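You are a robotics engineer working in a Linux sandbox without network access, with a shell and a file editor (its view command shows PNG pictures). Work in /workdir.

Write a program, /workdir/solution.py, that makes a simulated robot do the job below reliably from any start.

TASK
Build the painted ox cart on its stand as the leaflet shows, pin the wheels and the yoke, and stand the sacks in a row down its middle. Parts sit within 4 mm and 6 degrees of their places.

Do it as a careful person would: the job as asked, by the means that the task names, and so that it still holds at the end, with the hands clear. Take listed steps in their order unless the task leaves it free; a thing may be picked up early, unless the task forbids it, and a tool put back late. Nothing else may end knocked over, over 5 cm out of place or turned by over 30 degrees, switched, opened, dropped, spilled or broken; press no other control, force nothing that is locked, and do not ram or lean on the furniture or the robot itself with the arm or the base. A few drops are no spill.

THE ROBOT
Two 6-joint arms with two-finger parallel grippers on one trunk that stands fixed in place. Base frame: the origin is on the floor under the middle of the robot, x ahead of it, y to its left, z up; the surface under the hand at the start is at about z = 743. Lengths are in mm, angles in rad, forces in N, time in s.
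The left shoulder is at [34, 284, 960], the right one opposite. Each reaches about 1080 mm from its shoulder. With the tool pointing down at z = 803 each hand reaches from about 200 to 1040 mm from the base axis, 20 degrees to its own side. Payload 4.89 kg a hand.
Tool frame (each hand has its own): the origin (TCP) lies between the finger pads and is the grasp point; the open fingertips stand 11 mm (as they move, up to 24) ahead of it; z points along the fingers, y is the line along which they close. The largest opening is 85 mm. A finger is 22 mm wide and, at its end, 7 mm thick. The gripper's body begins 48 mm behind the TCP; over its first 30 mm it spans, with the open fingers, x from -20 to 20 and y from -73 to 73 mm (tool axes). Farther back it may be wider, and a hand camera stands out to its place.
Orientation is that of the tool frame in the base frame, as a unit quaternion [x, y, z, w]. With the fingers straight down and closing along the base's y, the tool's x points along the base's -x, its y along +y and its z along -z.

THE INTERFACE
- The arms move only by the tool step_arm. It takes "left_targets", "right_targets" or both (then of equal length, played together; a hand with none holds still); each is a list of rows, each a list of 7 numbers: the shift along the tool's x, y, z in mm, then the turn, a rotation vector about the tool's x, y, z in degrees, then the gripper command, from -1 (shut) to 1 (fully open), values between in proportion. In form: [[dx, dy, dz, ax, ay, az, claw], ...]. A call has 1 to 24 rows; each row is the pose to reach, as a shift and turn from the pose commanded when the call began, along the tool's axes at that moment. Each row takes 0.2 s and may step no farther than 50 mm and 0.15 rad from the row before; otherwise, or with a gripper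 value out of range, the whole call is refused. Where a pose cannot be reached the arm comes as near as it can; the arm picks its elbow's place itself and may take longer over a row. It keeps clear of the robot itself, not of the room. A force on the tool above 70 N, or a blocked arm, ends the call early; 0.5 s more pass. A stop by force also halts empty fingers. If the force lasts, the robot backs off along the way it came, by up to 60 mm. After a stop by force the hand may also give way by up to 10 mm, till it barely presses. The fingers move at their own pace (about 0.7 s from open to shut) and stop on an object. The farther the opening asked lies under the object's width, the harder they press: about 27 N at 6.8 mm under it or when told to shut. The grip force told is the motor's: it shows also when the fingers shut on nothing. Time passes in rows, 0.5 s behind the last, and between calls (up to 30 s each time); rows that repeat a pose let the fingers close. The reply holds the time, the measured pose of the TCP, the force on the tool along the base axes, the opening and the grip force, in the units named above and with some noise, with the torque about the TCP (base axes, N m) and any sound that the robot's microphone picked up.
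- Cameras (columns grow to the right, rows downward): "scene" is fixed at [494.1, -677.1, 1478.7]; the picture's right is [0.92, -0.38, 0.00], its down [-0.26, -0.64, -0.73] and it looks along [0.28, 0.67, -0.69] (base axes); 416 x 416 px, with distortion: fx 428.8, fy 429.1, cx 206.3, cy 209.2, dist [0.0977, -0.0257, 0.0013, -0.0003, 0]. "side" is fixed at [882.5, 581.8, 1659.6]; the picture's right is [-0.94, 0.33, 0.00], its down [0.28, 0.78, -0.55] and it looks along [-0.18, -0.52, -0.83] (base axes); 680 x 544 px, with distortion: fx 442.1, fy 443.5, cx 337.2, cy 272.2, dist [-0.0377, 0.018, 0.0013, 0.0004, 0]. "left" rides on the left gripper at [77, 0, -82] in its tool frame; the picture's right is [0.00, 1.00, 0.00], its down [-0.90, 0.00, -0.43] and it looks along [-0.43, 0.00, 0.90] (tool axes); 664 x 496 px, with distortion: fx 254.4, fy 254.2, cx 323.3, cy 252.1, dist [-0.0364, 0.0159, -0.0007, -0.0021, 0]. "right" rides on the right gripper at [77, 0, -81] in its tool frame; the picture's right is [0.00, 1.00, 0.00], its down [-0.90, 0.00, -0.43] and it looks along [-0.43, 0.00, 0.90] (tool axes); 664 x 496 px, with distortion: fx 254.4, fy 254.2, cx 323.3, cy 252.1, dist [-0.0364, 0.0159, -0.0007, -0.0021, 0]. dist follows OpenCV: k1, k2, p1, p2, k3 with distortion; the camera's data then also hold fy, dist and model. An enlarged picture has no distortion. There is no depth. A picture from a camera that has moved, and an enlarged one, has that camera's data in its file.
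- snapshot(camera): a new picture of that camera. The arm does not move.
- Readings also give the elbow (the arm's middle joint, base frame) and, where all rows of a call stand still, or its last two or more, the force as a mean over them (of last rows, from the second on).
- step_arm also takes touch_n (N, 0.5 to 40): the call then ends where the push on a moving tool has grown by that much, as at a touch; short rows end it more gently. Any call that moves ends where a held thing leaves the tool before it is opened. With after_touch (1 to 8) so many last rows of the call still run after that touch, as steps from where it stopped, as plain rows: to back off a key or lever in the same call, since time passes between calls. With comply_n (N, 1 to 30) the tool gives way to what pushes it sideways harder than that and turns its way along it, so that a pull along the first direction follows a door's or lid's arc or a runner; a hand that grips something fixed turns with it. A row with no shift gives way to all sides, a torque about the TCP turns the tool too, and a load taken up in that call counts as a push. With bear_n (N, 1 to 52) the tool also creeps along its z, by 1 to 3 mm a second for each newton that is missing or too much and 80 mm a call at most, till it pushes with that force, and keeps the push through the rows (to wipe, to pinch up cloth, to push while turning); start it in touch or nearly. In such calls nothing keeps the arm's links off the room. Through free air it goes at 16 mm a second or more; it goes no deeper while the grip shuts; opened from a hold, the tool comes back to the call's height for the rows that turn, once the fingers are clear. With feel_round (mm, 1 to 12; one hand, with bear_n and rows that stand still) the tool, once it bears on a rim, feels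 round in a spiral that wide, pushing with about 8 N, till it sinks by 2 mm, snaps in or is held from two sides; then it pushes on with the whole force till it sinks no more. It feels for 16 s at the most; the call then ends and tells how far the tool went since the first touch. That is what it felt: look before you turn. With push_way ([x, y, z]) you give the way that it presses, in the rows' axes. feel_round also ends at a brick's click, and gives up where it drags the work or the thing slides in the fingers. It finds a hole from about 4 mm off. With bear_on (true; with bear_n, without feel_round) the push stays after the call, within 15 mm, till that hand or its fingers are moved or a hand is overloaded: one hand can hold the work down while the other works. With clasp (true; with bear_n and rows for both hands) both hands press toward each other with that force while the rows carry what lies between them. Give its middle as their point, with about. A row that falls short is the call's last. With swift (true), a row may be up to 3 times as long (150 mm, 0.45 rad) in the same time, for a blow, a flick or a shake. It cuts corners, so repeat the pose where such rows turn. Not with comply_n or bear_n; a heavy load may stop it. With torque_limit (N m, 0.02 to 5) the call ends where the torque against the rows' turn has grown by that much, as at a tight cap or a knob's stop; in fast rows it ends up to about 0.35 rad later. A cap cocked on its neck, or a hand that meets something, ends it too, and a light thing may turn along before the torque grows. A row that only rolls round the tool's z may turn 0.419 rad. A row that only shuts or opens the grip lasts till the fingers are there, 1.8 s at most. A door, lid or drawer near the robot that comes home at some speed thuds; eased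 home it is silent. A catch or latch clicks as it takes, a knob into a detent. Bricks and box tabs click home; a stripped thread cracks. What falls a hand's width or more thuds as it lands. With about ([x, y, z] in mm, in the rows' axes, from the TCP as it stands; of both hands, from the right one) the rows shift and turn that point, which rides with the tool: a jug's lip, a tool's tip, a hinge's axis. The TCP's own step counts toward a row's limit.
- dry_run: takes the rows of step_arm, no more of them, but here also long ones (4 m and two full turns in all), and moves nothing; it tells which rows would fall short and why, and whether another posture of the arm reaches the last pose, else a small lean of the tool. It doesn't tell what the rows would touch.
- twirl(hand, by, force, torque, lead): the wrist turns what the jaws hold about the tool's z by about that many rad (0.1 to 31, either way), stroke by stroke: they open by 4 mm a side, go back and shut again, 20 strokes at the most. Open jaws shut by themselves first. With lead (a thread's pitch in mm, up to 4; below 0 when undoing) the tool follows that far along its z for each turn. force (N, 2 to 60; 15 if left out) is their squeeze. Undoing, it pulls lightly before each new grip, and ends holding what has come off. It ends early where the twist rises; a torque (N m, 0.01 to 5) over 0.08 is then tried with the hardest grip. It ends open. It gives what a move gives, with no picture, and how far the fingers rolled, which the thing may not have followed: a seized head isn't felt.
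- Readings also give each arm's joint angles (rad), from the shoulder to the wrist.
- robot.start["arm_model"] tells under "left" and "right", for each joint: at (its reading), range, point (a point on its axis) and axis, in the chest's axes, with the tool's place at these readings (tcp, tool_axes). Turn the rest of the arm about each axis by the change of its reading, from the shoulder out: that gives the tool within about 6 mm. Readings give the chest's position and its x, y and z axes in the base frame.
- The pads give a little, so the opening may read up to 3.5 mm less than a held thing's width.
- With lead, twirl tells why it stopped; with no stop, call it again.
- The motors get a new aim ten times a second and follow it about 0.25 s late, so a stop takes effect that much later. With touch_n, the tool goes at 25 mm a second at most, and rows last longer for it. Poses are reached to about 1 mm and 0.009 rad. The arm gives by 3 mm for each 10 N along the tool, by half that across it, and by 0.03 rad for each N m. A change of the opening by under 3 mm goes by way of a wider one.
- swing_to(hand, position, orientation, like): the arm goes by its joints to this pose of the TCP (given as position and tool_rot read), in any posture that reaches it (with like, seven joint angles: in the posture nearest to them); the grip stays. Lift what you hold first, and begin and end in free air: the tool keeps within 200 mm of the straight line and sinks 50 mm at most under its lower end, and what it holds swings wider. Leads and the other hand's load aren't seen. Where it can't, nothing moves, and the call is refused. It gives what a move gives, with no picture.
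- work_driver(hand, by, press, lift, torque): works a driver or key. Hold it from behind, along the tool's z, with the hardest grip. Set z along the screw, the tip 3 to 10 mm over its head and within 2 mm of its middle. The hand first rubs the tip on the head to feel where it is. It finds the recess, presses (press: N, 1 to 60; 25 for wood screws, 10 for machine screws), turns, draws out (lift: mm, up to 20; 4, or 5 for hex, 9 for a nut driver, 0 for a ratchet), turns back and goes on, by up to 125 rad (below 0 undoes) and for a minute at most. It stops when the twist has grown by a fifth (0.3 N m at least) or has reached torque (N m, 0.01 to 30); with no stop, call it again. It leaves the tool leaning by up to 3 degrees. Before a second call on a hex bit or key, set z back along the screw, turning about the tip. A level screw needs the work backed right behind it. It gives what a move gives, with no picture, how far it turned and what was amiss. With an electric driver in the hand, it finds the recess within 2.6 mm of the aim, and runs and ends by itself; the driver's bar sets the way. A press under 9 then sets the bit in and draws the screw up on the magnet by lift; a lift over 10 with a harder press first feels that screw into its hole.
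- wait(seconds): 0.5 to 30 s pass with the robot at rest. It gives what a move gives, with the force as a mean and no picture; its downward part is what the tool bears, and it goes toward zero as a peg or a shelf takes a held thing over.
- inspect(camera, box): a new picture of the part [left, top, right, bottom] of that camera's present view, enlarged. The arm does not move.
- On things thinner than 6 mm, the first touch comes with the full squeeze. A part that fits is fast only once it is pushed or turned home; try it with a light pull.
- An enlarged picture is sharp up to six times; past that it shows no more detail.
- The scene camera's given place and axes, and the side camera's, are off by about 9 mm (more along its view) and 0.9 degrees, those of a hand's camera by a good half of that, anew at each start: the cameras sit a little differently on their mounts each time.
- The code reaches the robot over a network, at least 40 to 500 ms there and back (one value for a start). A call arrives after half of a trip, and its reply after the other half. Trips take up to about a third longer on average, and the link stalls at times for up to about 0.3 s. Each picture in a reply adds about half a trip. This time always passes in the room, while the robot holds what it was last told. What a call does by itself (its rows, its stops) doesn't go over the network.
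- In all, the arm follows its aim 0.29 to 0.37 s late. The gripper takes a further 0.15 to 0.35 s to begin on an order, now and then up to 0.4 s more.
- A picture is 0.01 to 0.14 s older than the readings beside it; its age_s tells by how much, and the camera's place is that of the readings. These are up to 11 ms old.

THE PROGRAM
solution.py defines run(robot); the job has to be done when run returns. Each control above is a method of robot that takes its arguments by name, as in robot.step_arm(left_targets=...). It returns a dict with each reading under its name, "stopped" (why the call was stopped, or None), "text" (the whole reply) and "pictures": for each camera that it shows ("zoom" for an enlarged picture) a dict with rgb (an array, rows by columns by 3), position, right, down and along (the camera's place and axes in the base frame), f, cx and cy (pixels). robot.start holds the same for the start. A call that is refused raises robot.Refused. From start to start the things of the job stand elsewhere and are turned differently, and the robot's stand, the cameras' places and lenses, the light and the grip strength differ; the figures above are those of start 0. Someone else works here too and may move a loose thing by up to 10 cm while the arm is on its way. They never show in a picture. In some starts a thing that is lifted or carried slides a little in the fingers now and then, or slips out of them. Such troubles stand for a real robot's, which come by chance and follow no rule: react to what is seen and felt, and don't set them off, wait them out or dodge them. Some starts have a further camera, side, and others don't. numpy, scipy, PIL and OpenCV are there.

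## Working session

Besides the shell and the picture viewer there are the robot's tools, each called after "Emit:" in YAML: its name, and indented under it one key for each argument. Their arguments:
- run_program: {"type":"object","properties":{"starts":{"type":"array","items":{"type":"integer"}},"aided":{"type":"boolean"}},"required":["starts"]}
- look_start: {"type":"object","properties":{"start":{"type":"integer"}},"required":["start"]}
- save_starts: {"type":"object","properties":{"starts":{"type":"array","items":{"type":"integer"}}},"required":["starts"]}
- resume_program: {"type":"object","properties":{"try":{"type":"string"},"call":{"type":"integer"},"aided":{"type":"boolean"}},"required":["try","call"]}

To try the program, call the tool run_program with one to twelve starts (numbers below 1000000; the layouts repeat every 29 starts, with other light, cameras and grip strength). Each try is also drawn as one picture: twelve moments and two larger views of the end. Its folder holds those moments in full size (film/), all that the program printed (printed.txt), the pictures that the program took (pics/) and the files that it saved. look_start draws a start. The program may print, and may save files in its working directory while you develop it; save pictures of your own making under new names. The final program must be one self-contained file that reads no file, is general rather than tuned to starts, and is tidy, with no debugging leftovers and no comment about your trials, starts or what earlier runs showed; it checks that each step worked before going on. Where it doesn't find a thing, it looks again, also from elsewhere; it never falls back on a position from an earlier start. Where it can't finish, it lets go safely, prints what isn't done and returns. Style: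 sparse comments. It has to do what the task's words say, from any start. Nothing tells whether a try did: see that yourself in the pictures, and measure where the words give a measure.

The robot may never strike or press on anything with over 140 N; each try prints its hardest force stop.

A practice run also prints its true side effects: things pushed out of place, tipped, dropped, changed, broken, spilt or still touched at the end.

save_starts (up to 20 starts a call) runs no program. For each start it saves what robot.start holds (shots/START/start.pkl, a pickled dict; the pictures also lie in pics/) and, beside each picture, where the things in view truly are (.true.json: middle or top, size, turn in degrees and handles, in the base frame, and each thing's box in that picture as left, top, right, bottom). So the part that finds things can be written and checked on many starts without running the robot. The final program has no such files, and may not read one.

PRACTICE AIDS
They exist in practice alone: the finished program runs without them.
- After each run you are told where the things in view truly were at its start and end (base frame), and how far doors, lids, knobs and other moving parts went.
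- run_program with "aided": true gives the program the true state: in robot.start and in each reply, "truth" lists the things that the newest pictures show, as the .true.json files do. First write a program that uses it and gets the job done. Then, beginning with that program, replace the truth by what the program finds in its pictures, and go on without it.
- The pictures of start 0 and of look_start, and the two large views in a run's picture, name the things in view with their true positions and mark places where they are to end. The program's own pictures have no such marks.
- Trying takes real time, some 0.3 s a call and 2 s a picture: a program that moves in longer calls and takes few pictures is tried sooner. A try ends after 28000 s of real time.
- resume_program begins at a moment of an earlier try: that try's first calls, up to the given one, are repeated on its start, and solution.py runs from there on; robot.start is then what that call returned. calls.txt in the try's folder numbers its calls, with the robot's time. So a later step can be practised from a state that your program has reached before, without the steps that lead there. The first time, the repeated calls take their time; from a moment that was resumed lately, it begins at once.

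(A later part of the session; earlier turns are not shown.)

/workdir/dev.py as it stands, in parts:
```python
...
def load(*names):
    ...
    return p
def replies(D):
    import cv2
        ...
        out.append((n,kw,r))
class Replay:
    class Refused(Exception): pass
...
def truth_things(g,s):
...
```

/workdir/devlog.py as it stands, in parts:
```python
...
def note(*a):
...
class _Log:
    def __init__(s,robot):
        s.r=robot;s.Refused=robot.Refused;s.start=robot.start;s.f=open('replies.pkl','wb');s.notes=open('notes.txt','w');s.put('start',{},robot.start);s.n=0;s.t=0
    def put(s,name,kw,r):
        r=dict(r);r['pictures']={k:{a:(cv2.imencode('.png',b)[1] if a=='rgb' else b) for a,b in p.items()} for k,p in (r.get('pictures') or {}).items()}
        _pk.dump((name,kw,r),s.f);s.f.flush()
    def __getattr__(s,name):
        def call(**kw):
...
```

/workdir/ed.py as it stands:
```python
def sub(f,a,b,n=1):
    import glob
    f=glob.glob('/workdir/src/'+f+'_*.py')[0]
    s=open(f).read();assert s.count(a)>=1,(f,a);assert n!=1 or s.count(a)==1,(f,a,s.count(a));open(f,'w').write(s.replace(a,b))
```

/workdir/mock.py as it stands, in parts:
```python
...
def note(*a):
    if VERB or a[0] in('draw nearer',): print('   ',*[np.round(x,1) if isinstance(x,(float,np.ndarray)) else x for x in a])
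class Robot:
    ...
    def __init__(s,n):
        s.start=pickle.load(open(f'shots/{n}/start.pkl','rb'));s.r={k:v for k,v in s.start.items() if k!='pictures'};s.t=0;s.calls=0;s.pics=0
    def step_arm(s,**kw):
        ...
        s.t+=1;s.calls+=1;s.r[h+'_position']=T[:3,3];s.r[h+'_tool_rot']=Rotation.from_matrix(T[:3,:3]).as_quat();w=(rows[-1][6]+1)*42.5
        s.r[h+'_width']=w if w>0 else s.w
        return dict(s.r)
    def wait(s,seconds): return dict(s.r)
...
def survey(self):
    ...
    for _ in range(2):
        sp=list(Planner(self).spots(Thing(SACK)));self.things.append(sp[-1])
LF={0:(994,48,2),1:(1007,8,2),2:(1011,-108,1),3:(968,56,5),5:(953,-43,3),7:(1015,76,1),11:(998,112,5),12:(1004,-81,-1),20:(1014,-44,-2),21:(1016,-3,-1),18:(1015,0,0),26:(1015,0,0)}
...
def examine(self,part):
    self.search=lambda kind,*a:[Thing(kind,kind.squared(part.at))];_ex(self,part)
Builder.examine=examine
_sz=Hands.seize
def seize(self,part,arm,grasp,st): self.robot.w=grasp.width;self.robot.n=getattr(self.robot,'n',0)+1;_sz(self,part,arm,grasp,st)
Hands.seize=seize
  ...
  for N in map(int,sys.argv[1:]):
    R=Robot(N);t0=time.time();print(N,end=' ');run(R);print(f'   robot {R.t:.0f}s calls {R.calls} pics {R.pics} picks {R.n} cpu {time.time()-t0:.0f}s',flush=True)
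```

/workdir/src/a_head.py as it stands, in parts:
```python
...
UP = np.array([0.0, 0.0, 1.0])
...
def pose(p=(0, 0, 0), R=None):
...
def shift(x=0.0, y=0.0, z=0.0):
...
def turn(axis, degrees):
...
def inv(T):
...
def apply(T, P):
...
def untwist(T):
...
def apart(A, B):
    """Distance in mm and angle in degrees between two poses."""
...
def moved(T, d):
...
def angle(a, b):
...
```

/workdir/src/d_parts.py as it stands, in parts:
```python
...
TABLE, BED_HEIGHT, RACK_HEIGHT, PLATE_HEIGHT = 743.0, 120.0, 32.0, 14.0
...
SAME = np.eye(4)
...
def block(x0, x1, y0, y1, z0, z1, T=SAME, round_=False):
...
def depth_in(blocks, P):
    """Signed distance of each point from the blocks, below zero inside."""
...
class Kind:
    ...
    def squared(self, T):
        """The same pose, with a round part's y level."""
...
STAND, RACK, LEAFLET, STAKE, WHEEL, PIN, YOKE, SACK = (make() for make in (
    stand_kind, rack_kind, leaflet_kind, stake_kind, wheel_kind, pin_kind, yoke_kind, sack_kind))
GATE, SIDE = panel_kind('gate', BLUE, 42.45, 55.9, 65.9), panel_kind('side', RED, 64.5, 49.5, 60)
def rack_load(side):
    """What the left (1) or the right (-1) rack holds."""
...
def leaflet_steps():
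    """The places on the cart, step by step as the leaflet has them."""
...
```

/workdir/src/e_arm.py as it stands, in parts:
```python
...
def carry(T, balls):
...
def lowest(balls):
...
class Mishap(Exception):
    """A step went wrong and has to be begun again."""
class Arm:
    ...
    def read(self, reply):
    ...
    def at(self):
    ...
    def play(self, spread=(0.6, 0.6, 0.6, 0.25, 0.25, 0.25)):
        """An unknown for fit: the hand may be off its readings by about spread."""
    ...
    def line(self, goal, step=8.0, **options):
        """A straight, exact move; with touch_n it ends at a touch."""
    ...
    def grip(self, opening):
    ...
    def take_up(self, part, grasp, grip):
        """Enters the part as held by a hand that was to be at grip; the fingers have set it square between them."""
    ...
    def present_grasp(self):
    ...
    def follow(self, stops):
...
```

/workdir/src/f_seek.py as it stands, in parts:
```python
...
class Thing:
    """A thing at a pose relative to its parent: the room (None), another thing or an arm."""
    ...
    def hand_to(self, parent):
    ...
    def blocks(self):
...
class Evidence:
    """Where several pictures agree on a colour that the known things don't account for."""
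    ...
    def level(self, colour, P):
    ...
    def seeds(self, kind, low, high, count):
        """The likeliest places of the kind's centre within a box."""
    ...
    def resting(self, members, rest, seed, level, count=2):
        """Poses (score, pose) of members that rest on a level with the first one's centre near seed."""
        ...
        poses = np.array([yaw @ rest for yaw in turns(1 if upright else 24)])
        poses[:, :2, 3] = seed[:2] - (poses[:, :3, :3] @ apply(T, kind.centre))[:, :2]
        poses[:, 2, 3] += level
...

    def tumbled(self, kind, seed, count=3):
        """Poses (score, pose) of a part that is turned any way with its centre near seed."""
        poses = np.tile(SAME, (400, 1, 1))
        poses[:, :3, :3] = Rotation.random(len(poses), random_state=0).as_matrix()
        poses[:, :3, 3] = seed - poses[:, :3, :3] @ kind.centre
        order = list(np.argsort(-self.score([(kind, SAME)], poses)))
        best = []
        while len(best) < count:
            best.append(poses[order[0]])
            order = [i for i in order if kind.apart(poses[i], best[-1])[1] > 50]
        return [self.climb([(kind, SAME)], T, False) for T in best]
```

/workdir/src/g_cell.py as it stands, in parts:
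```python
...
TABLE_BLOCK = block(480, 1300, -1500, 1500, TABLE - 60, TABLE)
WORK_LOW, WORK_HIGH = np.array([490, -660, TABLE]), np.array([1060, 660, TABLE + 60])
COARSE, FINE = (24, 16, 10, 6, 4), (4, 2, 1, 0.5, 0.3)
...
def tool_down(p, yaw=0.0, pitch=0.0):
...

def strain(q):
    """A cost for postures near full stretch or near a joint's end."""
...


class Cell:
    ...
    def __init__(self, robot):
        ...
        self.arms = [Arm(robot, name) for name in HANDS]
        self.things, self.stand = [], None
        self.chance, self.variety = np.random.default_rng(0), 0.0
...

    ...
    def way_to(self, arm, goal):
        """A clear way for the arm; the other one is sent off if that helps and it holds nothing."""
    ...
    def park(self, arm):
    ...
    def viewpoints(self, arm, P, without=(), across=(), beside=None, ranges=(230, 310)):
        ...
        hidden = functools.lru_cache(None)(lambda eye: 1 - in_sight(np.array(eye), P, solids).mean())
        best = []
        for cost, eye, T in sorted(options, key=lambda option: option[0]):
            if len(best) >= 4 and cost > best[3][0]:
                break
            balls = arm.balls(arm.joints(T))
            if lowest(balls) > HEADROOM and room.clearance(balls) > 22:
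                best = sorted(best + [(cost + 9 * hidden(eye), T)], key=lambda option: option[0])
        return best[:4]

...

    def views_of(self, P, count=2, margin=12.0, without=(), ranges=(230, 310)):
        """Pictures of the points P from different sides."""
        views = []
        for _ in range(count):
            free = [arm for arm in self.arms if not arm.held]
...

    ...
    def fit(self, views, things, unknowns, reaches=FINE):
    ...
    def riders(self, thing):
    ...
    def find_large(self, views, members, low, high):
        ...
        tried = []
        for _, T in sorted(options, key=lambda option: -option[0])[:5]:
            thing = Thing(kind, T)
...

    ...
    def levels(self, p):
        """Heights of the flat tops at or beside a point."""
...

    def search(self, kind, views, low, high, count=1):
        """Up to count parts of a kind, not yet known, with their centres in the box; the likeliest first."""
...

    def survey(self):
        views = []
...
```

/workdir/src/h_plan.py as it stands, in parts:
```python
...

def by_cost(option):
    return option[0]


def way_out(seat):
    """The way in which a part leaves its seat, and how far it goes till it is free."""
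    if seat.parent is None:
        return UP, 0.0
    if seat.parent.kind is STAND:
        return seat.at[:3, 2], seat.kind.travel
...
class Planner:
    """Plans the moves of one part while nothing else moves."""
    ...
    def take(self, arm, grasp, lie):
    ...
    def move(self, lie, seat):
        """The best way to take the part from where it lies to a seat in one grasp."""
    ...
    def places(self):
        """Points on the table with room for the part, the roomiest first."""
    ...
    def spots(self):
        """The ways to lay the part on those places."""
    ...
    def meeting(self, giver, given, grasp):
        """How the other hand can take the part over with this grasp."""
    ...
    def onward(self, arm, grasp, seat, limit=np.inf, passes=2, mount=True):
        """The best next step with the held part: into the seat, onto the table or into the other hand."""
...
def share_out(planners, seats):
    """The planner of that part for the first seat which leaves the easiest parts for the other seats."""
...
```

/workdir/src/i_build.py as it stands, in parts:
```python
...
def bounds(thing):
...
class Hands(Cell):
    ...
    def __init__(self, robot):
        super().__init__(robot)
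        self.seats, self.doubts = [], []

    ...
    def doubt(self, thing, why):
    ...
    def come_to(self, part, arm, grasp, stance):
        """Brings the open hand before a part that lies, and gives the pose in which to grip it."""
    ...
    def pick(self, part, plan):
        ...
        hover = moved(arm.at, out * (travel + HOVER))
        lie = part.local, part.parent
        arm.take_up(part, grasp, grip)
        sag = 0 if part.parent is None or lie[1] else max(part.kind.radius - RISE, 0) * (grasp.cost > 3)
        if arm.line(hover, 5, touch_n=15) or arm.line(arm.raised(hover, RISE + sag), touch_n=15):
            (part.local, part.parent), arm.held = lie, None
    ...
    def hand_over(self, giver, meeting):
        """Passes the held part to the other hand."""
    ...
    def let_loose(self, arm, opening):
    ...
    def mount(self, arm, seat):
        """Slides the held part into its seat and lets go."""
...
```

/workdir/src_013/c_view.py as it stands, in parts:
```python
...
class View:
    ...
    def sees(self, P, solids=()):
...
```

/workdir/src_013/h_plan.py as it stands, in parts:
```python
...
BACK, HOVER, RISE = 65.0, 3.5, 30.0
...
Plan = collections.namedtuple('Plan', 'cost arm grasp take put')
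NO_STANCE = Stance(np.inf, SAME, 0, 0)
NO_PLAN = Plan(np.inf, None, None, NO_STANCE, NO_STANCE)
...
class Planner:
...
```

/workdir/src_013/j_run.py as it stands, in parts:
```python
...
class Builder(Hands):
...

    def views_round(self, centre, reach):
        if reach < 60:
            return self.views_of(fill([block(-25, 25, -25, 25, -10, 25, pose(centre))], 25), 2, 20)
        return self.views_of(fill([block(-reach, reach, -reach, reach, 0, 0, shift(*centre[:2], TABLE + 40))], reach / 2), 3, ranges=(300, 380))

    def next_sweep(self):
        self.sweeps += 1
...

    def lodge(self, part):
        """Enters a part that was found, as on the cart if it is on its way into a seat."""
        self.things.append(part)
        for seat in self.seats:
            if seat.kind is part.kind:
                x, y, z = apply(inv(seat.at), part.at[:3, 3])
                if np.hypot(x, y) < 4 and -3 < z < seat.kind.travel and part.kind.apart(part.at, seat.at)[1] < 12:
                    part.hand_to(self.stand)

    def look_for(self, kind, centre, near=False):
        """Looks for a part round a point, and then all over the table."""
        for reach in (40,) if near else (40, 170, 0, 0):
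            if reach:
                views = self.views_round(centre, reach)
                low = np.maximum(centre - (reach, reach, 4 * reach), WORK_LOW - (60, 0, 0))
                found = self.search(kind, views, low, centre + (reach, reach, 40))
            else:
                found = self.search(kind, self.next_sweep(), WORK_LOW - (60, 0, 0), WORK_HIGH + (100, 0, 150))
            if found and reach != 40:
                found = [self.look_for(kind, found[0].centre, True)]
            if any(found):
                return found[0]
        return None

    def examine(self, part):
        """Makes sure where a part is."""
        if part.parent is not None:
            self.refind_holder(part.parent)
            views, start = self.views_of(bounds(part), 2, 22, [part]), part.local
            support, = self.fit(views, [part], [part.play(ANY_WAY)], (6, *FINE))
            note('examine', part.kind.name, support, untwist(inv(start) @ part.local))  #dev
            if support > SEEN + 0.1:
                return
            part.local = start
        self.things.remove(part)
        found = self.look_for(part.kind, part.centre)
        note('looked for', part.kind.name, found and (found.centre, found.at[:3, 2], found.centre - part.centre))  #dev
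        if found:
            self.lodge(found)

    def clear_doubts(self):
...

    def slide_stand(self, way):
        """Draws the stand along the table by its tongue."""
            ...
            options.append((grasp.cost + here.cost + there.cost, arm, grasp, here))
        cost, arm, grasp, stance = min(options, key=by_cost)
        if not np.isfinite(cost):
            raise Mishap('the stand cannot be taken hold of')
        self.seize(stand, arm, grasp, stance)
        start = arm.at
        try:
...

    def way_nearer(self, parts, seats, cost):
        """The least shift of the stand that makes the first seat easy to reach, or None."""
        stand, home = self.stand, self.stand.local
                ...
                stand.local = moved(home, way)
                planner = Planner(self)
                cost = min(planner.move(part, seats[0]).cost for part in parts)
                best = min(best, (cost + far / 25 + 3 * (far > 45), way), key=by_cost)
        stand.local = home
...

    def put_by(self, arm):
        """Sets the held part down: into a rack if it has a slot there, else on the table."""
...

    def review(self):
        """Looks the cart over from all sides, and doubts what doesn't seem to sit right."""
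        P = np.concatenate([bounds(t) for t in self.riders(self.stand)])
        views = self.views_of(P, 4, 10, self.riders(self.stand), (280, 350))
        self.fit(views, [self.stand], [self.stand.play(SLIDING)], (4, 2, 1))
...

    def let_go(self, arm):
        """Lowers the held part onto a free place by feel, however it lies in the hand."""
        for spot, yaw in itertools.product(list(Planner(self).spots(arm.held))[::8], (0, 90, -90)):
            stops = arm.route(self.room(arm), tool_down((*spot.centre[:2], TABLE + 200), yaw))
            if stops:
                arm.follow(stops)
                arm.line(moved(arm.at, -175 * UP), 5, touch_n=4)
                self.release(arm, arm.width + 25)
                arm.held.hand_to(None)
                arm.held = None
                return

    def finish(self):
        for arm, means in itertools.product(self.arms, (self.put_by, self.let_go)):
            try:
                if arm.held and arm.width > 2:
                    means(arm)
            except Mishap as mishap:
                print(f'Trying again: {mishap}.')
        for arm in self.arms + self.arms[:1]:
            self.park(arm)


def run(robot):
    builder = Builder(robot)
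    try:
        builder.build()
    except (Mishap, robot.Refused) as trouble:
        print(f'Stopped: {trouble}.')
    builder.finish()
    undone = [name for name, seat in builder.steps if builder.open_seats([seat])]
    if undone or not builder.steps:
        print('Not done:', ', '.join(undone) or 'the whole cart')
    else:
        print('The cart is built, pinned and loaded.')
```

```bash
cd /workdir && ./py - <<'E'
from ed import sub
sub('i',"""        lie = part.local, part.parent
        arm.take_up(part, grasp, grip)
        sag = 0 if part.parent is None or lie[1] else max(part.kind.radius - RISE, 0) * (grasp.cost > 3)
""","""        lie, low = (part.local, part.parent), lowest(carry(part.at, part.kind.balls))
        arm.take_up(part, grasp, grip)
        sag = max(low - lowest(carry(part.at, part.kind.balls)), 0)
""")
# ---- search
sub('f','''    def tumbled(self, kind, seed, count=3):
        """Poses (score, pose) of a part that is turned any way with its centre near seed."""
        poses = np.tile(SAME, (400, 1, 1))
        poses[:, :3, :3] = Rotation.random(len(poses), random_state=0).as_matrix()
        poses[:, :3, 3] = seed - poses[:, :3, :3] @ kind.centre
''','''    def lump(self, kind, seed):
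        """The middle of the kind's colour round the seed."""
        grid = fill([block(*[-1.1 * kind.radius, 1.1 * kind.radius] * 3)], kind.radius / 10)
        grid = grid[np.linalg.norm(grid, axis=1) < 1.1 * kind.radius]
        for _ in range(4):
            weight = self.level(kind.colour, seed + grid) ** 3 + 1e-9
            seed = seed + weight @ grid / weight.sum()
        return seed

    def tumbled(self, kind, seed, count=5):
        """Poses (score, pose) of a part that is turned any way with its middle near seed."""
        poses = np.tile(SAME, (1000, 1, 1))
        poses[:, :3, :3] = Rotation.random(len(poses), random_state=0).as_matrix()
        poses[:, :3, 3] = seed - poses[:, :3, :3] @ kind.body.mean(0)
''')
sub('f','''        order = list(np.argsort(-self.score([(kind, SAME)], poses)))
        best = []
        while len(best) < count:
            best.append(poses[order[0]])
            order = [i for i in order if kind.apart(poses[i], best[-1])[1] > 50]
''','''        best = []
        for T in poses[np.argsort(-self.score([(kind, SAME)], poses))]:
            if all(kind.apart(T, other)[1] > 35 for other in best):
                best.append(T)
                if len(best) == count:
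                    break
''')
sub('f',"""        poses[:, :2, 3] = seed[:2] - (poses[:, :3, :3] @ apply(T, kind.centre))[:, :2]""",
"""        poses[:, :2, 3] = seed[:2] - (poses[:, :3, :3] @ apply(T, kind.body.mean(0)))[:, :2]""")
s=open('/workdir/src/g_cell.py').read()
a=s.index("    def search(self");b=s.index("    def survey(self")
s=s[:a]+'''    def judge(self, kind, T, flat, views, evidence):
        """Fits a part from the pose T on; gives how good the match is, and the part."""
        part = Thing(kind, T)
        support, = self.fit(views, [part], [part.play((4, 4, 0.6, 0.8, 0.8, 8) if flat else (4, 4, 4, 8, 8, 8))], (6, 4, 2, 1, 0.7))
        match = evidence.score([(kind, SAME)], part.at[None])[0]
        solid = [TABLE_BLOCK, *(b for t in self.things for b in t.blocks())]
        gap = depth_in(solid, apply(part.at, kind.mesh.edges[:, 0])).min()
        amiss = max(gap - 2.5, 0) + max(-gap - 2, 0) * (not any(home.kind.apart(home.at, part.at)[0] < 8 for home in self.homes(kind)))
        return (support + 0.5 * match + 0.06 * flat - min(0.03 * amiss, 0.2)) * min(match / 0.15, 1), part

    def homes(self, kind):
        """The slots and seats that are made for this kind."""
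        racks = [t for t in self.things if t.kind is RACK]
        slots = [Thing(k, T, rack) for rack, side in zip(racks, (1, -1)) for k, T in rack_load(side)]
        return [home for home in slots + self.seats if home.kind is kind]

    def search(self, kind, views, low, high, count=1, least=0.55, guess=None):
        """Up to count parts of a kind, not yet known, with their centres in the box; the likeliest first."""
        evidence = Evidence(views, self.things)
        found, middles = [], []
        for seed in evidence.seeds(kind, low, high, count + 3):
            seed = evidence.lump(kind, seed)
            if any(np.linalg.norm(seed - other) < kind.size / 2 for other in middles):
                continue
            middles.append(seed)
            options = [(score + 0.08, T, True) for level in self.levels(seed) for rest in [*kind.rests, SAME]
                       if abs(level + apply(rest, kind.centre)[2] - seed[2]) < 8 + 1.5 * kind.size
                       for score, T in evidence.resting([(kind, SAME)], rest, seed, level)]
            options += [(score, T, False) for score, T in evidence.tumbled(kind, seed)]
            options.sort(key=by_gain)
            starts = [(T, flat) for score, T, flat in options[:8] if score > max(0.12, 0.7 * options[0][0])]
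            starts += [(t.at, False) for t in [guess, *self.homes(kind)] if t and np.linalg.norm(t.centre - seed) < kind.radius]
            near = sorted(views, key=lambda v: -v.f * v.sees(seed[None])[0] / np.linalg.norm(v.pose[:3, 3] - seed))[:4]
            tried = [self.judge(kind, T, flat, near, evidence) for T, flat in starts]
            quality, part = min(tried, key=by_gain, default=(0, None))
            if quality > 0.3:
                tried += [self.judge(kind, part.at @ twin, False, near, evidence) for twin in kind.twins]
                quality, part = min(tried, key=by_gain)
            note('seed', kind.name, seed, sorted([t[0] for t in tried])[::-1][:4])  #dev
            if quality > least:
                part.local = kind.squared(part.local)
                found.append((quality, part))
        parts = []
        for _, part in sorted(found, key=by_gain):
            if all(depth_in(p.blocks(), apply(part.at, kind.body)).min() > -1 for p in parts):
                parts.append(part)
        return parts[:count]

'''+s[b:]
s=s.replace('''def strain(q):''','''def by_cost(option):
    return option[0]


def by_gain(option):
    return -option[0]


def strain(q):''')
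s=s.replace("key=lambda option: option[0]","key=by_cost").replace("key=lambda option: -option[0]","key=by_gain")
s=s.replace("self.things, self.stand = [], None","self.things, self.stand, self.seats = [], None, []")
s=s.replace('''    def views_of(self, P, count=2, margin=12.0, without=(), ranges=(230, 310)):
        """Pictures of the points P from different sides."""
        views = []
''','''    def views_of(self, P, count=2, margin=12.0, without=(), ranges=(230, 310), earlier=()):
        """So many more pictures of the points P, from different sides."""
        views = list(earlier)
''')
open('/workdir/src/g_cell.py','w').write(s)
sub('h','''def by_cost(option):
    return option[0]


''','')
sub('i',"self.seats, self.doubts = [], []","self.doubts = []")

s=open('/workdir/src/j_run.py').read()
a=s.index("    def views_round(self");b=s.index("    def next_sweep")
s=s[:a]+'''    def views_round(self, centre, reach):
        P = fill([block(-reach, reach, -reach, reach, 0, 0, shift(*centre[:2], TABLE + 40))], reach / 2)
        return self.views_of(P, 3, ranges=(300, 380))

'''+s[b:]
a=s.index("    def lodge(self");b=s.index("    def slide_stand")
s=s[:a]+'''    def lodge(self, part):
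        """Enters a part that was found, with the stand or a rack if it sticks in a seat or slot."""
        self.things.append(part)
        for home in self.homes(part.kind):
            out, travel = way_out(home)
            off = part.centre - home.centre
            if np.linalg.norm(np.cross(off, out)) < 8 and -4 < off @ out < travel and angle(part.at[:3, 2], home.at[:3, 2]) < 15:
                part.hand_to(home.parent)

    def look_closely(self, guess):
        """Finds a part at or near the pose of guess, or gives None."""
        kind, views, reach = guess.kind, [], 30 + guess.kind.radius / 3
        for count in (2, 1):
            views = self.views_of(bounds(guess), count, 35, earlier=views)
            found = self.search(kind, views, guess.centre - reach, guess.centre + reach, guess=guess)
            note('close', kind.name, len(views), [(t.centre, t.at[:3, 2], kind.apart(t.at, guess.at)) for t in found])  #dev
            if found and np.all(np.array(kind.apart(found[0].at, guess.at)) < (6, 12)):
                break
        return found[0] if found else None

    def look_for(self, kind, centre):
        """Looks for a part round a point, and then all over the table."""
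        for reach in (200, 0, 0):
            low, high = WORK_LOW - (60, 0, 0), WORK_HIGH + (100, 0, 160)
            if reach:
                low[:2], high[:2] = np.maximum(low, centre - reach)[:2], np.minimum(high, centre + reach)[:2]
            views = self.views_round(centre, reach) if reach else self.next_sweep()
            for guess in self.search(kind, views, low, high, 2, 0.3):
                found = self.look_closely(guess)
                if found:
                    return found
        return None

    def examine(self, part):
        """Makes sure where a part is."""
        if part.parent is not None:
            self.refind_holder(part.parent)
            views, start = self.views_of(bounds(part), 2, 22, [part]), part.local
            support, = self.fit(views, [part], [part.play(ANY_WAY)], (6, *FINE))
            note('examine', part.kind.name, support, untwist(inv(start) @ part.local))  #dev
            if support > SEEN + 0.1:
                part.hand_to(None)
                self.things.remove(part)
                return self.lodge(part)
            part.local = start
        self.things.remove(part)
        found = self.look_closely(part) or self.look_for(part.kind, part.centre)
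        note('looked for', part.kind.name, found and (found.centre, found.at[:3, 2], found.centre - part.centre))  #dev
        if found:
            self.lodge(found)

    def find_fallen(self, arm):
        """Looks for what has slipped out of the hand, and whether it has upset anything on the cart."""
        part, arm.held = arm.held, None
        self.things.remove(part)
        arm.grip(40)
        centre = part.centre
        found = self.look_for(part.kind, centre)
        note('fallen', part.kind.name, centre, found and (found.centre, found.at[:3, 2], found.at[:3, 0]))  #dev
        if found:
            self.lodge(found)
        if depth_in(self.stand.blocks()[:2], (centre * (1, 1, 0) + self.stand.centre * UP)[None])[0] < part.kind.radius + 20:
            self.review()

    def clear_doubts(self):
        for arm in self.arms:
            if arm.held:
                arm.grip(0)
                if arm.width < 2:
                    self.find_fallen(arm)
            if arm.bumped:
                arm.bumped = False
                self.doubts += [t for t in self.things if t.kind in (STAND, RACK)]
            if arm.held and self.doubts and self.doubts != [arm.held]:
                self.park(arm)
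        while self.doubts:
            thing = self.doubts.pop()
            if thing.kind in (STAND, RACK):
                self.refind_holder(thing)
            elif thing in self.things and thing.parent not in self.arms:
                self.examine(thing)

'''+s[b:]
s=s.replace("        self.seize(stand, arm, grasp, stance)\n","        self.seize(stand, arm, grasp, self.come_to(stand, arm, grasp, stance))\n")
s=s.replace("""                planner = Planner(self)
                cost = min(planner.move(part, seats[0]).cost for part in parts)
""","""                cost = min(Planner(self, part).move(part, seat).cost for part in parts)
""").replace("def way_nearer(self, parts, seats, cost):","def way_nearer(self, parts, seat, cost):").replace("makes the first seat easy","makes the seat easy")
a=s.index("    def put_by(self");b=s.index("    def review(self")
s=s[:a]+'''    def let_go(self, arm):
        """Lowers the held part onto a free place by feel, however it lies in the hand."""
        for p, yaw in itertools.product(Planner(self, arm.held).places, (0, 90, -90)):
            stops = self.way_to(arm, tool_down(p + 200 * UP, yaw))
            if stops:
                arm.follow(stops)
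                arm.line(moved(arm.at, -175 * UP), 5, touch_n=4)
                return self.let_loose(arm, arm.width + 25)
        raise Mishap(f'there is no place to set the {arm.held.kind.name} down')

    def carry_on(self, arm, seat):
        """Does the next thing with a held part; after repeated troubles it is grasped anew."""
        arm.troubles += 1
        step = Step(np.inf, None, None)
        if arm.held.kind is seat.kind and arm.troubles < 5:
            step = Planner(self, arm.held).onward(arm, arm.present_grasp(), seat, 2 * AIMLESS, mount=arm.troubles < 3)
        note('onward', arm.name, arm.troubles, step.cost, step.seat and step.seat.centre, step.meeting and step.meeting.place[:3, 3])  #dev
        if step.meeting:
            self.hand_over(arm, step.meeting)
        elif step.seat is seat:
            self.mount(arm, seat)
        elif step.seat:
            self.lay(arm, step.seat)
        else:
            self.let_go(arm)

    def fetch(self, seat):
        """Picks up a part for the seat, and mounts it if that can be done in one grasp."""
        kind, parts = seat.kind, self.loose(seat.kind)
        if not parts:
            found = self.look_for(kind, self.stand.centre)
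            if found is None:
                raise Mishap(f'no {kind.name} is found')
            return self.lodge(found)
        seats = [seat] + [other for other in self.open_seats(self.seats) if other.kind is kind and other is not seat]
        planners = [Planner(self, part) for part in parts]
        planner = share_out(planners, seats)
        plan = planner.move(planner.part, seat)
        if kind in (GATE, SIDE) and plan.cost > 5 and planner.part.parent and not self.drawn.any():
            way = self.way_nearer(parts, seat, plan.cost)
            note('draw nearer', plan.cost, way)  #dev
            if way is not None:
                return self.slide_stand(way)
        if plan.cost > 13:
            for other in [planner] + planners:
                detour = other.detour(seat, 2 * plan.cost)
                if detour.arm:
                    planner, plan = other, detour
                    break
        part = planner.part
        if plan.arm is None:
            raise self.doubt(part, f'no way is found to bring a {kind.name} to its place')
        note('==', kind.name, plan.arm.name, plan.cost, plan.direct, part.centre, '->', seat.centre, 'z', (part.at @ plan.take.spin @ plan.grasp.T)[:3, 2], plan.take.gap, kind.grasps.index(plan.grasp))  #dev
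        self.pick(part, plan)
        if plan.direct:
            plan.arm.troubles += 1
            self.mount(plan.arm, seat)

    def fill(self, seat):
        fails = 0
        for _ in range(30):
            self.variety = min(1.5 * fails, 4)
            try:
                self.clear_doubts()
                if not self.open_seats([seat]) or fails > 12:
                    break
                holder = next((arm for arm in self.arms if arm.held), None)
                self.carry_on(holder, seat) if holder else self.fetch(seat)
            except Mishap as mishap:
                print(f'Trying again: {mishap}.')
                note('mishap')  #dev
                fails += 1
        return not self.open_seats([seat])

'''+s[b:]
s=s.replace('''        P = np.concatenate([bounds(t) for t in self.riders(self.stand)])
        views = self.views_of(P, 4''','''        if not self.riders(self.stand):
            return
        P = np.concatenate([bounds(t) for t in self.riders(self.stand)])
        views = self.views_of(P, 4''')
a=s.index("    def let_go(self, arm):\n        \"\"\"Lowers the held part onto a free place by feel, however it lies in the hand.\"\"\"\n        for spot, yaw");b=s.index("def run(robot)")
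s=s[:a]+'''    def finish(self):
        for arm in self.arms:
            try:
                if arm.held and arm.width > 2:
                    self.let_go(arm)
            except Mishap as mishap:
                print(f'Trouble: {mishap}.')
        for arm in self.arms + self.arms[:1]:
            self.park(arm)


'''+s[b:]
open('/workdir/src/j_run.py','w').write(s)

s=open('/workdir/devlog.py').read()
s=s.replace("s.f=open('replies.pkl','wb');","s.k=0;s.f=open('replies00.pkl','wb');")
s=s.replace("        _pk.dump((name,kw,r),s.f);s.f.flush()","        _pk.dump((name,kw,r),s.f);s.f.flush()\n        if s.f.tell()>20e6: s.f.close();s.k+=1;s.f=open(f'replies{s.k:02d}.pkl','wb')")
open('/workdir/devlog.py','w').write(s)
s=open('/workdir/dev.py').read()
a=s.index("def replies(D):");b=s.index("class Replay")
s=s[:a]+'''def replies(D,decode=True):
    import cv2
    out=[]
    for name in sorted(glob.glob(D+'/replies*.pkl')):
        f=open(name,'rb')
        while True:
            try: n,kw,r=pickle.load(f)
            except EOFError: break
            if decode:
                for p in r['pictures'].values(): p['rgb']=cv2.imdecode(p['rgb'],1)
            out.append((n,kw,r))
    return out
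'''+s[b:]
open('/workdir/dev.py','w').write(s)
s=open('/workdir/mock.py').read()
s=s.replace("sp=list(Planner(self).spots(Thing(SACK)));self.things.append(sp[-1])","self.things.append(Thing(SACK,pose(Planner(self,Thing(SACK)).places[-1])))")
s=s.replace("self.search=lambda kind,*a:","self.search=lambda kind,*a,**k:")
s=s.replace("""def seize(self,part,arm,grasp,st): self.robot.w=grasp.width;self.robot.n=getattr(self.robot,'n',0)+1;_sz(self,part,arm,grasp,st)""",
"""def seize(self,part,arm,grasp,st): self.robot.w[arm.name]=grasp.width;self.robot.n=getattr(self.robot,'n',0)+1;_sz(self,part,arm,grasp,st)""")
s=s.replace("else s.w\n","else s.w[h]\n").replace("s.t=0;s.calls=0;","s.t=0;s.w={};s.calls=0;").replace("a[0] in('draw nearer',)","a[0] in('draw nearer','onward')")
open('/workdir/mock.py','w').write(s)
E
(timeout 560 ./py mock.py 0 8 12 > /tmp/m1.txt 2>&1 & timeout 560 ./py mock.py 1 21 27 28 > /tmp/m2.txt 2>&1; wait); cat /tmp/m1.txt /tmp/m2.txt
```

```text
0 The cart is built, pinned and loaded.
   robot 952s calls 289 pics 137 picks 17 cpu 24s
8     draw nearer inf [-44.  -0.  -0.]
The cart is built, pinned and loaded.
   robot 1042s calls 309 pics 141 picks 18 cpu 33s
12 The cart is built, pinned and loaded.
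   robot 971s calls 293 pics 137 picks 17 cpu 26s
1     onward left 1 13.1 [577.8 310.8 749. ] None
    onward left 1 10.7 [805.  -86.  842.5] None
    onward right 1 90.0 None None
    onward right 1 90.0 None None
    onward right 1 90.0 None None
    onward right 1 90.0 None None
    onward right 1 90.0 None None
    onward right 1 90.0 None None
    onward right 1 90.0 None None
    onward right 1 90.0 None None
    onward right 1 90.0 None None
    onward right 1 90.0 None None
    onward right 1 90.0 None None
    onward right 1 90.0 None None
    onward right 1 90.0 None None
    onward right 1 90.0 None None
    onward right 1 90.0 None None
Not done: wheel pin, yoke, yoke pin, sack, sack, sack
   robot 1371s calls 445 pics 137 picks 27 cpu 125s
21 The cart is built, pinned and loaded.
   robot 974s calls 292 pics 137 picks 17 cpu 25s
27     onward left 1 13.0 [ 570. -347.  749.] None
    onward right 1 90.0 None None
    onward left 1 8.9 [837.3 123.9 842.5] None
Trying again: no way is found to bring a pin to its place.
Trying again: no way is found to bring a pin to its place.
Trying again: no way is found to bring a pin to its place.
Trying again: no way is found to bring a pin to its place.
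Trying again: no way is found to bring a pin to its place.
Trying again: no way is found to bring a pin to its place.
Trying again: no way is found to bring a pin to its place.
Trying again: no way is found to bring a pin to its place.
Trying again: no way is found to bring a pin to its place.
Trying again: no way is found to bring a pin to its place.
Trying again: no way is found to bring a pin to its place.
Trying again: no way is found to bring a pin to its place.
Trying again: no way is found to bring a pin to its place.
Not done: yoke pin, sack, sack, sack
   robot 1052s calls 304 pics 137 picks 15 cpu 70s
28     onward right 1 13.0 [557. 160. 749.] None
    onward right 1 11.2 [788.6  58.9 842.5] None
Trying again: no way is found to bring a pin to its place.
Trying again: no way is found to bring a pin to its place.
Trying again: no way is found to bring a pin to its place.
Trying again: no way is found to bring a pin to its place.
Trying again: no way is found to bring a pin to its place.
Trying again: no way is found to bring a pin to its place.
Trying again: no way is found to bring a pin to its place.
Trying again: no way is found to bring a pin to its place.
Trying again: no way is found to bring a pin to its place.
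Trying again: no way is found to bring a pin to its place.
Trying again: no way is found to bring a pin to its place.
Trying again: no way is found to bring a pin to its place.
Trying again: no way is found to bring a pin to its place.
Not done: yoke pin, sack, sack, sack
   robot 948s calls 271 pics 134 picks 14 cpu 64s
```

```bash
cd /workdir && (V=1 timeout 100 ./py mock.py 1 2>&1 | grep -E "==|onward|Trying" | sed -n 11,22p | cut -c1-220 > /tmp/m1.txt & V=1 timeout 100 ./py mock.py 28 2>&1 | grep -E "==|onward|Trying" | sed -n 11,22p| cut -c1-220 > /tmp/m2.txt; wait); cat /tmp/m1.txt /tmp/m2.txt; ./py -c "
from dev import *;load()
print([(k.name,len(k.grasps)) for k in (WHEEL,STAKE,GATE,SIDE,YOKE,SACK,PIN,STAND)])"; ./py alltruth.py 1 28 | grep -E "==|pin|stand"
```

```text
    == pin left 26.1 False [956.1  35.1 749. ] -> [805.  -86.  842.5] z [ 0.1 -0.7 -0.7] 6.0 95
    onward left 1 13.1 [577.8 310.8 749. ] None
    == pin left 18.2 False [944.9 135.  749. ] -> [805.  -86.  842.5] z [ 0.1 -0.7 -0.7] 6.0 6
    onward left 1 10.7 [805.  -86.  842.5] None
    == pin right 92.9 False [ 747.  -299.   782.5] -> [805.  106.  842.5] z [ 0. -0. -1.] 6.0 0
    onward right 1 90.0 None None
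    == pin right 92.9 False [ 587.  -280.   750.5] -> [805.  106.  842.5] z [ 0.  0. -1.] 6.0 0
    onward right 1 90.0 None None
    == pin right 6.6 True [596.3 128.3 749. ] -> [ 795.3 -133.   842.5] z [ 0.3  0.6 -0.7] 6.0 5
    == pin right 22.0 False [ 933.2 -103.1  749. ] -> [788.6  58.9 842.5] z [ 0.   0.7 -0.7] 6.0 78
    onward right 1 13.0 [557. 160. 749.] None
    == pin right 92.9 False [ 690.  -318.   782.5] -> [788.6  58.9 842.5] z [ 0. -0. -1.] 6.0 0
    onward right 1 11.2 [788.6  58.9 842.5] None
    == yoke left 2.4 True [781. 427. 757.] -> [612.1 -43.4 849.8] z [-0.2 -0.1 -1. ] 6.0 3
Trying again: no way is found to bring a pin to its place.
Trying again: no way is found to bring a pin to its place.
Trying again: no way is found to bring a pin to its place.
Trying again: no way is found to bring a pin to its place.
Trying again: no way is found to bring a pin to its place.
Trying again: no way is found to bring a pin to its place.
[('wheel', 19), ('stake', 124), ('gate', 69), ('side', 89), ('yoke', 94), ('sack', 19), ('pin', 123), ('stand', 6)]
== 1 ['scene', 'right', 'left', 'side'] [559.3, 213.8, 1039.5] [512.4, -333.3, 1060.0] [0.1, 0.0, 959.9] [0.0, 1.0, 0.0, 0.0] [0.0, 1.0, 0.0, 0.0]
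   brass pin [747.0, -299.0, 770.0] [12.0, 12.0, 43.0] -78.0 0 [749.0, 792.0] {}
   brass pin [946.0, 122.0, 749.0] [12.0, 12.0, 43.0] -175.0 90 [743.0, 755.0] {}
   brass pin [949.0, 46.0, 749.0] [12.0, 12.0, 43.0] 33.0 90 [743.0, 755.0] {}
   cart stand [750.0, 10.0, 803.0] [218.0, 290.0, 120.0] -90.0 0 [743.0, 863.0] {}
== 28 ['scene', 'right', 'left', 'side'] [539.9, 151.3, 1114.4] [514.9, -343.0, 1028.9] [-0.1, 0.1, 959.9] [0.0, 1.0, 0.0, 0.0] [0.0, 1.0, 0.0, 0.0]
   brass pin [602.0, 140.0, 749.0] [12.0, 12.0, 43.0] -26.0 90 [743.0, 755.0] {}
   brass pin [690.0, -318.0, 770.0] [12.0, 12.0, 43.0] -91.0 0 [749.0, 792.0] {}
   brass pin [925.0, -93.0, 749.0] [12.0, 12.0, 43.0] 39.0 90 [743.0, 755.0] {}
   cart stand [737.0, -39.0, 803.0] [218.0, 290.0, 120.0] -88.0 0 [743.0, 863.0] {}
```

```bash
cd /workdir && ./py - <<'E'
from ed import sub
sub('h',"NO_MEETING = Meeting(np.inf, None, None, NO_STANCE)\n","NO_MEETING = Meeting(np.inf, None, None, NO_STANCE)\nNO_STEP = Step(np.inf, None, None)\n")
sub('h',"""                    rest = self.onward(taker, other, seat, best.cost - cost, left)
                    cost += rest.cost if rest.seat or rest.meeting else np.inf
                best = min(best, Step(cost, None, meeting), key=by_cost)
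        return best
""","""                    cost += self.onward(taker, other, seat, best.cost - cost, left).cost
                best = min(best, Step(cost, None, meeting), key=by_cost)
        return best if best.cost < limit else NO_STEP
""")
sub('h',"""        best = NO_PLAN._replace(cost=limit)
        for cost, arm, grasp in takes[:6]:
            if cost < best.cost:
                step = self.onward(arm, grasp, seat, min(best.cost - cost, 2 * AIMLESS), mount=False)
                best = min(best, Plan(cost + step.cost, arm, grasp, self.take(arm, grasp, self.part), False), key=by_cost)
        return best
""","""        best = NO_PLAN._replace(cost=limit)
        for passes, (cost, arm, grasp) in itertools.product((0, 1, 2), takes[:14]):
            if cost + passes * (HAND_OVER + 5) < best.cost:
                step = self.onward(arm, grasp, seat, best.cost - cost, passes, mount=False)
                best = min(best, Plan(cost + step.cost, arm, grasp, self.take(arm, grasp, self.part), False), key=by_cost)
        return best
""")
sub('h',"self.take, self.put, self.move = map(functools.lru_cache(None), (self.take, self.put, self.move))",
"self.take, self.put, self.move, self.meeting = map(functools.lru_cache(None), (self.take, self.put, self.move, self.meeting))")
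sub('j',"step = Step(np.inf, None, None)","step = NO_STEP")
sub('j',"arm.present_grasp(), seat, 2 * AIMLESS, mount","arm.present_grasp(), seat, mount")
sub('g',"for k, T in rack_load(side)]\n        return [home","for k, T in rack_load(side) + PIN_HOLES]\n        return [home")
sub('d','def rack_load(side):','PIN_HOLES = [(PIN, shift(y=y)) for y in (-22, 22)]\n\n\ndef rack_load(side):')
sub('d','49.5, 60)\n\n\nPIN_HOLES','49.5, 60)\nPIN_HOLES')
E
(V=1 timeout 200 ./py mock.py 1 2>&1 | grep -E "==|onward|Trying|cpu" | sed -n 11,26p | cut -c1-220 > /tmp/m1.txt & V=1 timeout 200 ./py mock.py 28 2>&1 | grep -E "==|onward|Trying|cpu|looked" | sed -n 14,30p| cut -c1-220 > /tmp/m2.txt; wait); cat /tmp/m1.txt /tmp/m2.txt
```

```text
    == pin left 26.1 False [956.1  35.1 749. ] -> [805.  -86.  842.5] z [ 0.1 -0.7 -0.7] 6.0 95
    onward left 1 13.1 [577.8 310.8 749. ] None
    == pin left 18.2 False [944.9 135.  749. ] -> [805.  -86.  842.5] z [ 0.1 -0.7 -0.7] 6.0 6
    onward left 1 10.7 [805.  -86.  842.5] None
Trying again: no way is found to bring a pin to its place.
Trying again: no way is found to bring a pin to its place.
Trying again: no way is found to bring a pin to its place.
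Trying again: no way is found to bring a pin to its place.
Trying again: no way is found to bring a pin to its place.
Trying again: no way is found to bring a pin to its place.
Trying again: no way is found to bring a pin to its place.
Trying again: no way is found to bring a pin to its place.
Trying again: no way is found to bring a pin to its place.
Trying again: no way is found to bring a pin to its place.
Trying again: no way is found to bring a pin to its place.
Trying again: no way is found to bring a pin to its place.
    == pin right 6.6 True [596.3 128.3 749. ] -> [ 795.3 -133.   842.5] z [ 0.3  0.6 -0.7] 6.0 5
    == pin right 22.0 False [ 933.2 -103.1  749. ] -> [788.6  58.9 842.5] z [ 0.   0.7 -0.7] 6.0 78
    onward right 1 13.0 [557. 160. 749.] None
    looked for pin (array([557., 160., 746.]), array([-1.,  0.,  0.]), array([0., 0., 0.]))
Trying again: no way is found to bring a pin to its place.
    looked for pin (array([557., 160., 746.]), array([-1.,  0.,  0.]), array([0., 0., 0.]))
Trying again: no way is found to bring a pin to its place.
    looked for pin (array([557., 160., 746.]), array([-1.,  0.,  0.]), array([0., 0., 0.]))
Trying again: no way is found to bring a pin to its place.
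    looked for pin (array([557., 160., 746.]), array([-1.,  0.,  0.]), array([0., 0., 0.]))
Trying again: no way is found to bring a pin to its place.
    looked for pin (array([557., 160., 746.]), array([-1.,  0.,  0.]), array([0., 0., 0.]))
Trying again: no way is found to bring a pin to its place.
    looked for pin (array([557., 160., 746.]), array([-1.,  0.,  0.]), array([0., 0., 0.]))
Trying again: no way is found to bring a pin to its place.
    looked for pin (array([557., 160., 746.]), array([-1.,  0.,  0.]), array([0., 0., 0.]))
Trying again: no way is found to bring a pin to its place.
```

```bash
cd /workdir && ./py - <<'E'
from ed import sub
sub('i',"""        self.let_loose(arm, arm.grasp.span + 2 * stance.gap)
""","""        self.let_loose(arm, arm.grasp.span + 2 * stance.gap)
        part.local = spot.at @ stance.spin
""")
E
cat > /tmp/pl1.py <<'E'
"""planner test on random resting poses of dropped parts"""
from mock import *
import mock
N=int(sys.argv[1]);mock.N=N;kinds=sys.argv[2].split(',');n=int(sys.argv[3])
R=Robot(N);B=Builder(R);B.things=truth_things(g,N);B.stand=B.things[0];B.unseen=[]
for name,kind,places in leaflet_steps(): B.steps+=[(name,Thing(kind,T,B.stand)) for T in places]
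B.seats=[s for _,s in B.steps];rng=np.random.default_rng(N);all_things=list(B.things)
for name in kinds:
  for it in range(n):
    seats=[s for nm,s in B.steps if s.kind.name==name];seat=seats[rng.integers(len(seats))];kind=seat.kind
    B.things=[t for t in all_things if t.parent is None]+[Thing(s.kind,s.local,B.stand) for s in B.seats[:B.seats.index(seat)]]
    order=[k for _,k,_ in leaflet_steps()]
    B.things+=[t for t in all_things if t.parent is not None and order.index(t.kind)>order.index(kind)]
    blocks=[b for t in B.things for b in t.blocks()]
    while True:
        r=rng.integers(len(kind.rests));p=np.array([rng.uniform(540,930),rng.uniform(-400,400),0]);lv=sorted(B.levels(p+[0,0,800]));p[2]=lv[rng.integers(len(lv))]
        T=turn('z',rng.uniform(0,360))@kind.rests[r];part=Thing(kind,moved(T,p-apply(T,kind.mesh.middle)*(1,1,0)))
        if depth_in(blocks,apply(part.at,fill(kind.blocks,5,.5))).min()>0: break
    B.things.append(part);t0=time.time();P=Planner(B,part);plan=P.move(part,seat);d=plan.cost;chain=''
    if d>13:
        det=P.detour(seat,2*d)
        if det.arm:
            plan=det;arm,gr=plan.arm,plan.grasp
            for _ in range(4):
                st=P.onward(arm,gr,seat,mount=bool(chain))
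                if st.meeting: chain+='H';arm,gr=B.other(arm),st.meeting.grasp
                else: chain+='M' if st.seat is seat else ('S' if st.cost<AIMLESS else 's') if st.seat else '?';break
    takes=sum(np.isfinite(P.take(a,gr,part).cost) for a in B.arms for gr in kind.grasps)
    print(name,'rest',r,part.centre.round(),'seat',seat.centre.round()[:2],f'direct {d:.1f} plan {plan.cost:.1f}',chain,'takes',takes,f'{time.time()-t0:.0f}s',flush=True)
E
(timeout 500 ./py /tmp/pl1.py 0 stake,gate,side,wheel 8 > /tmp/m1.txt 2>&1 & timeout 500 ./py /tmp/pl1.py 1 yoke,sack,pin 10 > /tmp/m2.txt 2>&1; wait); cat /tmp/m1.txt /tmp/m2.txt
```

```text
stake rest 3 [ 654. -366.  753.] seat [787.  66.] direct 6.6 plan 6.6  takes 15 0s
stake rest 4 [896.  85. 792.] seat [773. -29.] direct inf plan inf  takes 0 0s
stake rest 2 [ 864. -405.  785.] seat [925.  46.] direct 10.0 plan 10.0  takes 3 0s
stake rest 3 [926. 377. 753.] seat [925.  46.] direct inf plan 22.2 HM takes 3 4s
stake rest 3 [807. -97. 767.] seat [787.  66.] direct 4.4 plan 4.4  takes 3 0s
stake rest 4 [661. -11. 792.] seat [773. -29.] direct inf plan 18.7 S takes 10 11s
stake rest 3 [ 674. -288.  785.] seat [773. -29.] direct 4.8 plan 4.8  takes 28 0s
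stake rest 3 [563. -68. 753.] seat [912. -49.] direct inf plan 21.9 HM takes 4 8s
gate rest 0 [580.  66. 746.] seat [780.  18.] direct inf plan 27.6 HM takes 44 13s
gate rest 0 [579.  99. 746.] seat [919.  -1.] direct inf plan 38.0 HHM takes 29 51s
gate rest 0 [595. 374. 746.] seat [919.  -1.] direct inf plan 57.4 s takes 27 47s
gate rest 0 [821.  92. 760.] seat [919.  -1.] direct inf plan inf  takes 0 0s
gate rest 0 [546. 211. 746.] seat [780.  18.] direct inf plan 27.5 HM takes 51 12s
gate rest 0 [568. 268. 746.] seat [919.  -1.] direct inf plan 37.9 HHM takes 45 46s
gate rest 0 [672. -51. 760.] seat [919.  -1.] direct inf plan 38.0 HHM takes 24 48s
gate rest 0 [ 638. -210.  746.] seat [919.  -1.] direct inf plan 38.0 HHM takes 17 46s
side rest 0 [ 912. -100.  760.] seat [843. -39.] direct inf plan inf  takes 0 0s
side rest 0 [ 874. -279.  778.] seat [843. -39.] direct inf plan 20.7 HM takes 14 13s
side rest 0 [559. 263. 746.] seat [843. -39.] direct inf plan 26.0 HM takes 90 18s
side rest 0 [689. -51. 760.] seat [856.  56.] direct inf plan 20.2 HM takes 44 14s
side rest 0 [692. 333. 778.] seat [843. -39.] direct inf plan 19.1 HM takes 54 11s
side rest 0 [572. 390. 746.] seat [856.  56.] direct inf plan 20.1 HM takes 63 14s
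side rest 0 [ 832. -263.  778.] seat [843. -39.] direct inf plan 19.5 HM takes 18 12s
side rest 0 [609. 141. 746.] seat [843. -39.] direct inf plan 19.3 HM takes 62 18s
wheel rest 1 [ 896. -348.  794.] seat [840. -58.] direct inf plan 28.5 HS takes 6 2s
wheel rest 0 [705. 302. 780.] seat [859.  75.] direct 1.6 plan 1.6  takes 13 0s
wheel rest 1 [726. -57. 776.] seat [840. -58.] direct inf plan 24.8 HM takes 12 1s
wheel rest 0 [762. 261. 780.] seat [840. -58.] direct 1.6 plan 1.6  takes 13 0s
wheel rest 1 [618.  10. 762.] seat [859.  75.] direct inf plan 25.3 HM takes 12 1s
wheel rest 0 [792.  89. 762.] seat [859.  75.] direct 1.9 plan 1.9  takes 5 0s
wheel rest 1 [599.  72. 762.] seat [859.  75.] direct inf plan 25.3 HM takes 12 1s
wheel rest 0 [743. -59. 762.] seat [859.  75.] direct 1.7 plan 1.7  takes 8 0s
yoke rest 1 [ 911. -283.  784.] seat [625.  10.] direct inf plan 19.9 HM takes 15 8s
yoke rest 1 [641. 200. 752.] seat [625.  10.] direct inf plan 20.0 HM takes 35 11s
yoke rest 2 [ 771. -192.  786.] seat [625.  10.] direct inf plan 19.5 HM takes 40 17s
yoke rest 1 [738. 203. 784.] seat [625.  10.] direct inf plan 18.7 HM takes 32 11s
yoke rest 1 [805. 230. 784.] seat [625.  10.] direct inf plan 20.0 HM takes 20 7s
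yoke rest 1 [ 616. -334.  752.] seat [625.  10.] direct inf plan 19.9 HM takes 28 11s
yoke rest 2 [854. 371. 786.] seat [625.  10.] direct inf plan 19.5 HM takes 28 11s
yoke rest 1 [803. 336. 784.] seat [625.  10.] direct inf plan 19.9 HM takes 21 7s
yoke rest 2 [ 798. -204.  786.] seat [625.  10.] direct inf plan 19.5 HM takes 26 13s
yoke rest 2 [ 864. -350.  786.] seat [625.  10.] direct inf plan 19.5 HM takes 28 11s
sack rest 0 [664. 153. 772.] seat [762.  10.] direct 1.2 plan 1.2  takes 20 1s
sack rest 1 [ 553. -196.  763.] seat [805.  10.] direct 2.2 plan 2.2  takes 34 0s
sack rest 1 [716. 303. 795.] seat [805.  10.] direct 2.7 plan 2.7  takes 19 0s
sack rest 1 [777. 263. 795.] seat [848.  10.] direct 2.8 plan 2.8  takes 12 0s
sack rest 0 [ 683. -312.  772.] seat [762.  10.] direct 1.1 plan 1.1  takes 19 1s
sack rest 1 [785. 334. 795.] seat [805.  10.] direct 3.0 plan 3.0  takes 13 0s
sack rest 1 [ 845. -152.  795.] seat [762.  10.] direct inf plan 8.3 S takes 9 2s
sack rest 1 [608. 365. 763.] seat [762.  10.] direct inf plan 8.4 S takes 21 2s
sack rest 0 [ 870. -300.  804.] seat [762.  10.] direct 1.1 plan 1.1  takes 12 0s
sack rest 1 [640. 265. 763.] seat [762.  10.] direct inf plan 8.3 S takes 24 2s
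pin rest 1 [784. 155. 752.] seat [805. 106.] direct inf plan inf  takes 0 1s
pin rest 0 [ 828. -122.  749.] seat [625.  10.] direct 9.5 plan 9.5  takes 9 2s
pin rest 1 [622. 324. 752.] seat [625.  10.] direct inf plan inf  takes 0 1s
pin rest 0 [846. 114. 763.] seat [805. 106.] direct 9.3 plan 9.3  takes 18 2s
pin rest 1 [550. -43. 752.] seat [625.  10.] direct inf plan inf  takes 0 2s
pin rest 0 [ 578. -227.  749.] seat [625.  10.] direct 8.7 plan 8.7  takes 152 3s
pin rest 1 [569. 370. 752.] seat [805. -86.] direct inf plan inf  takes 0 1s
pin rest 1 [746.  89. 766.] seat [805. 106.] direct inf plan inf  takes 0 1s
pin rest 0 [ 775. -277.  781.] seat [805. -86.] direct 8.7 plan 8.7  takes 80 1s
pin rest 1 [ 592. -363.  752.] seat [625.  10.] direct inf plan inf  takes 0 1s
```

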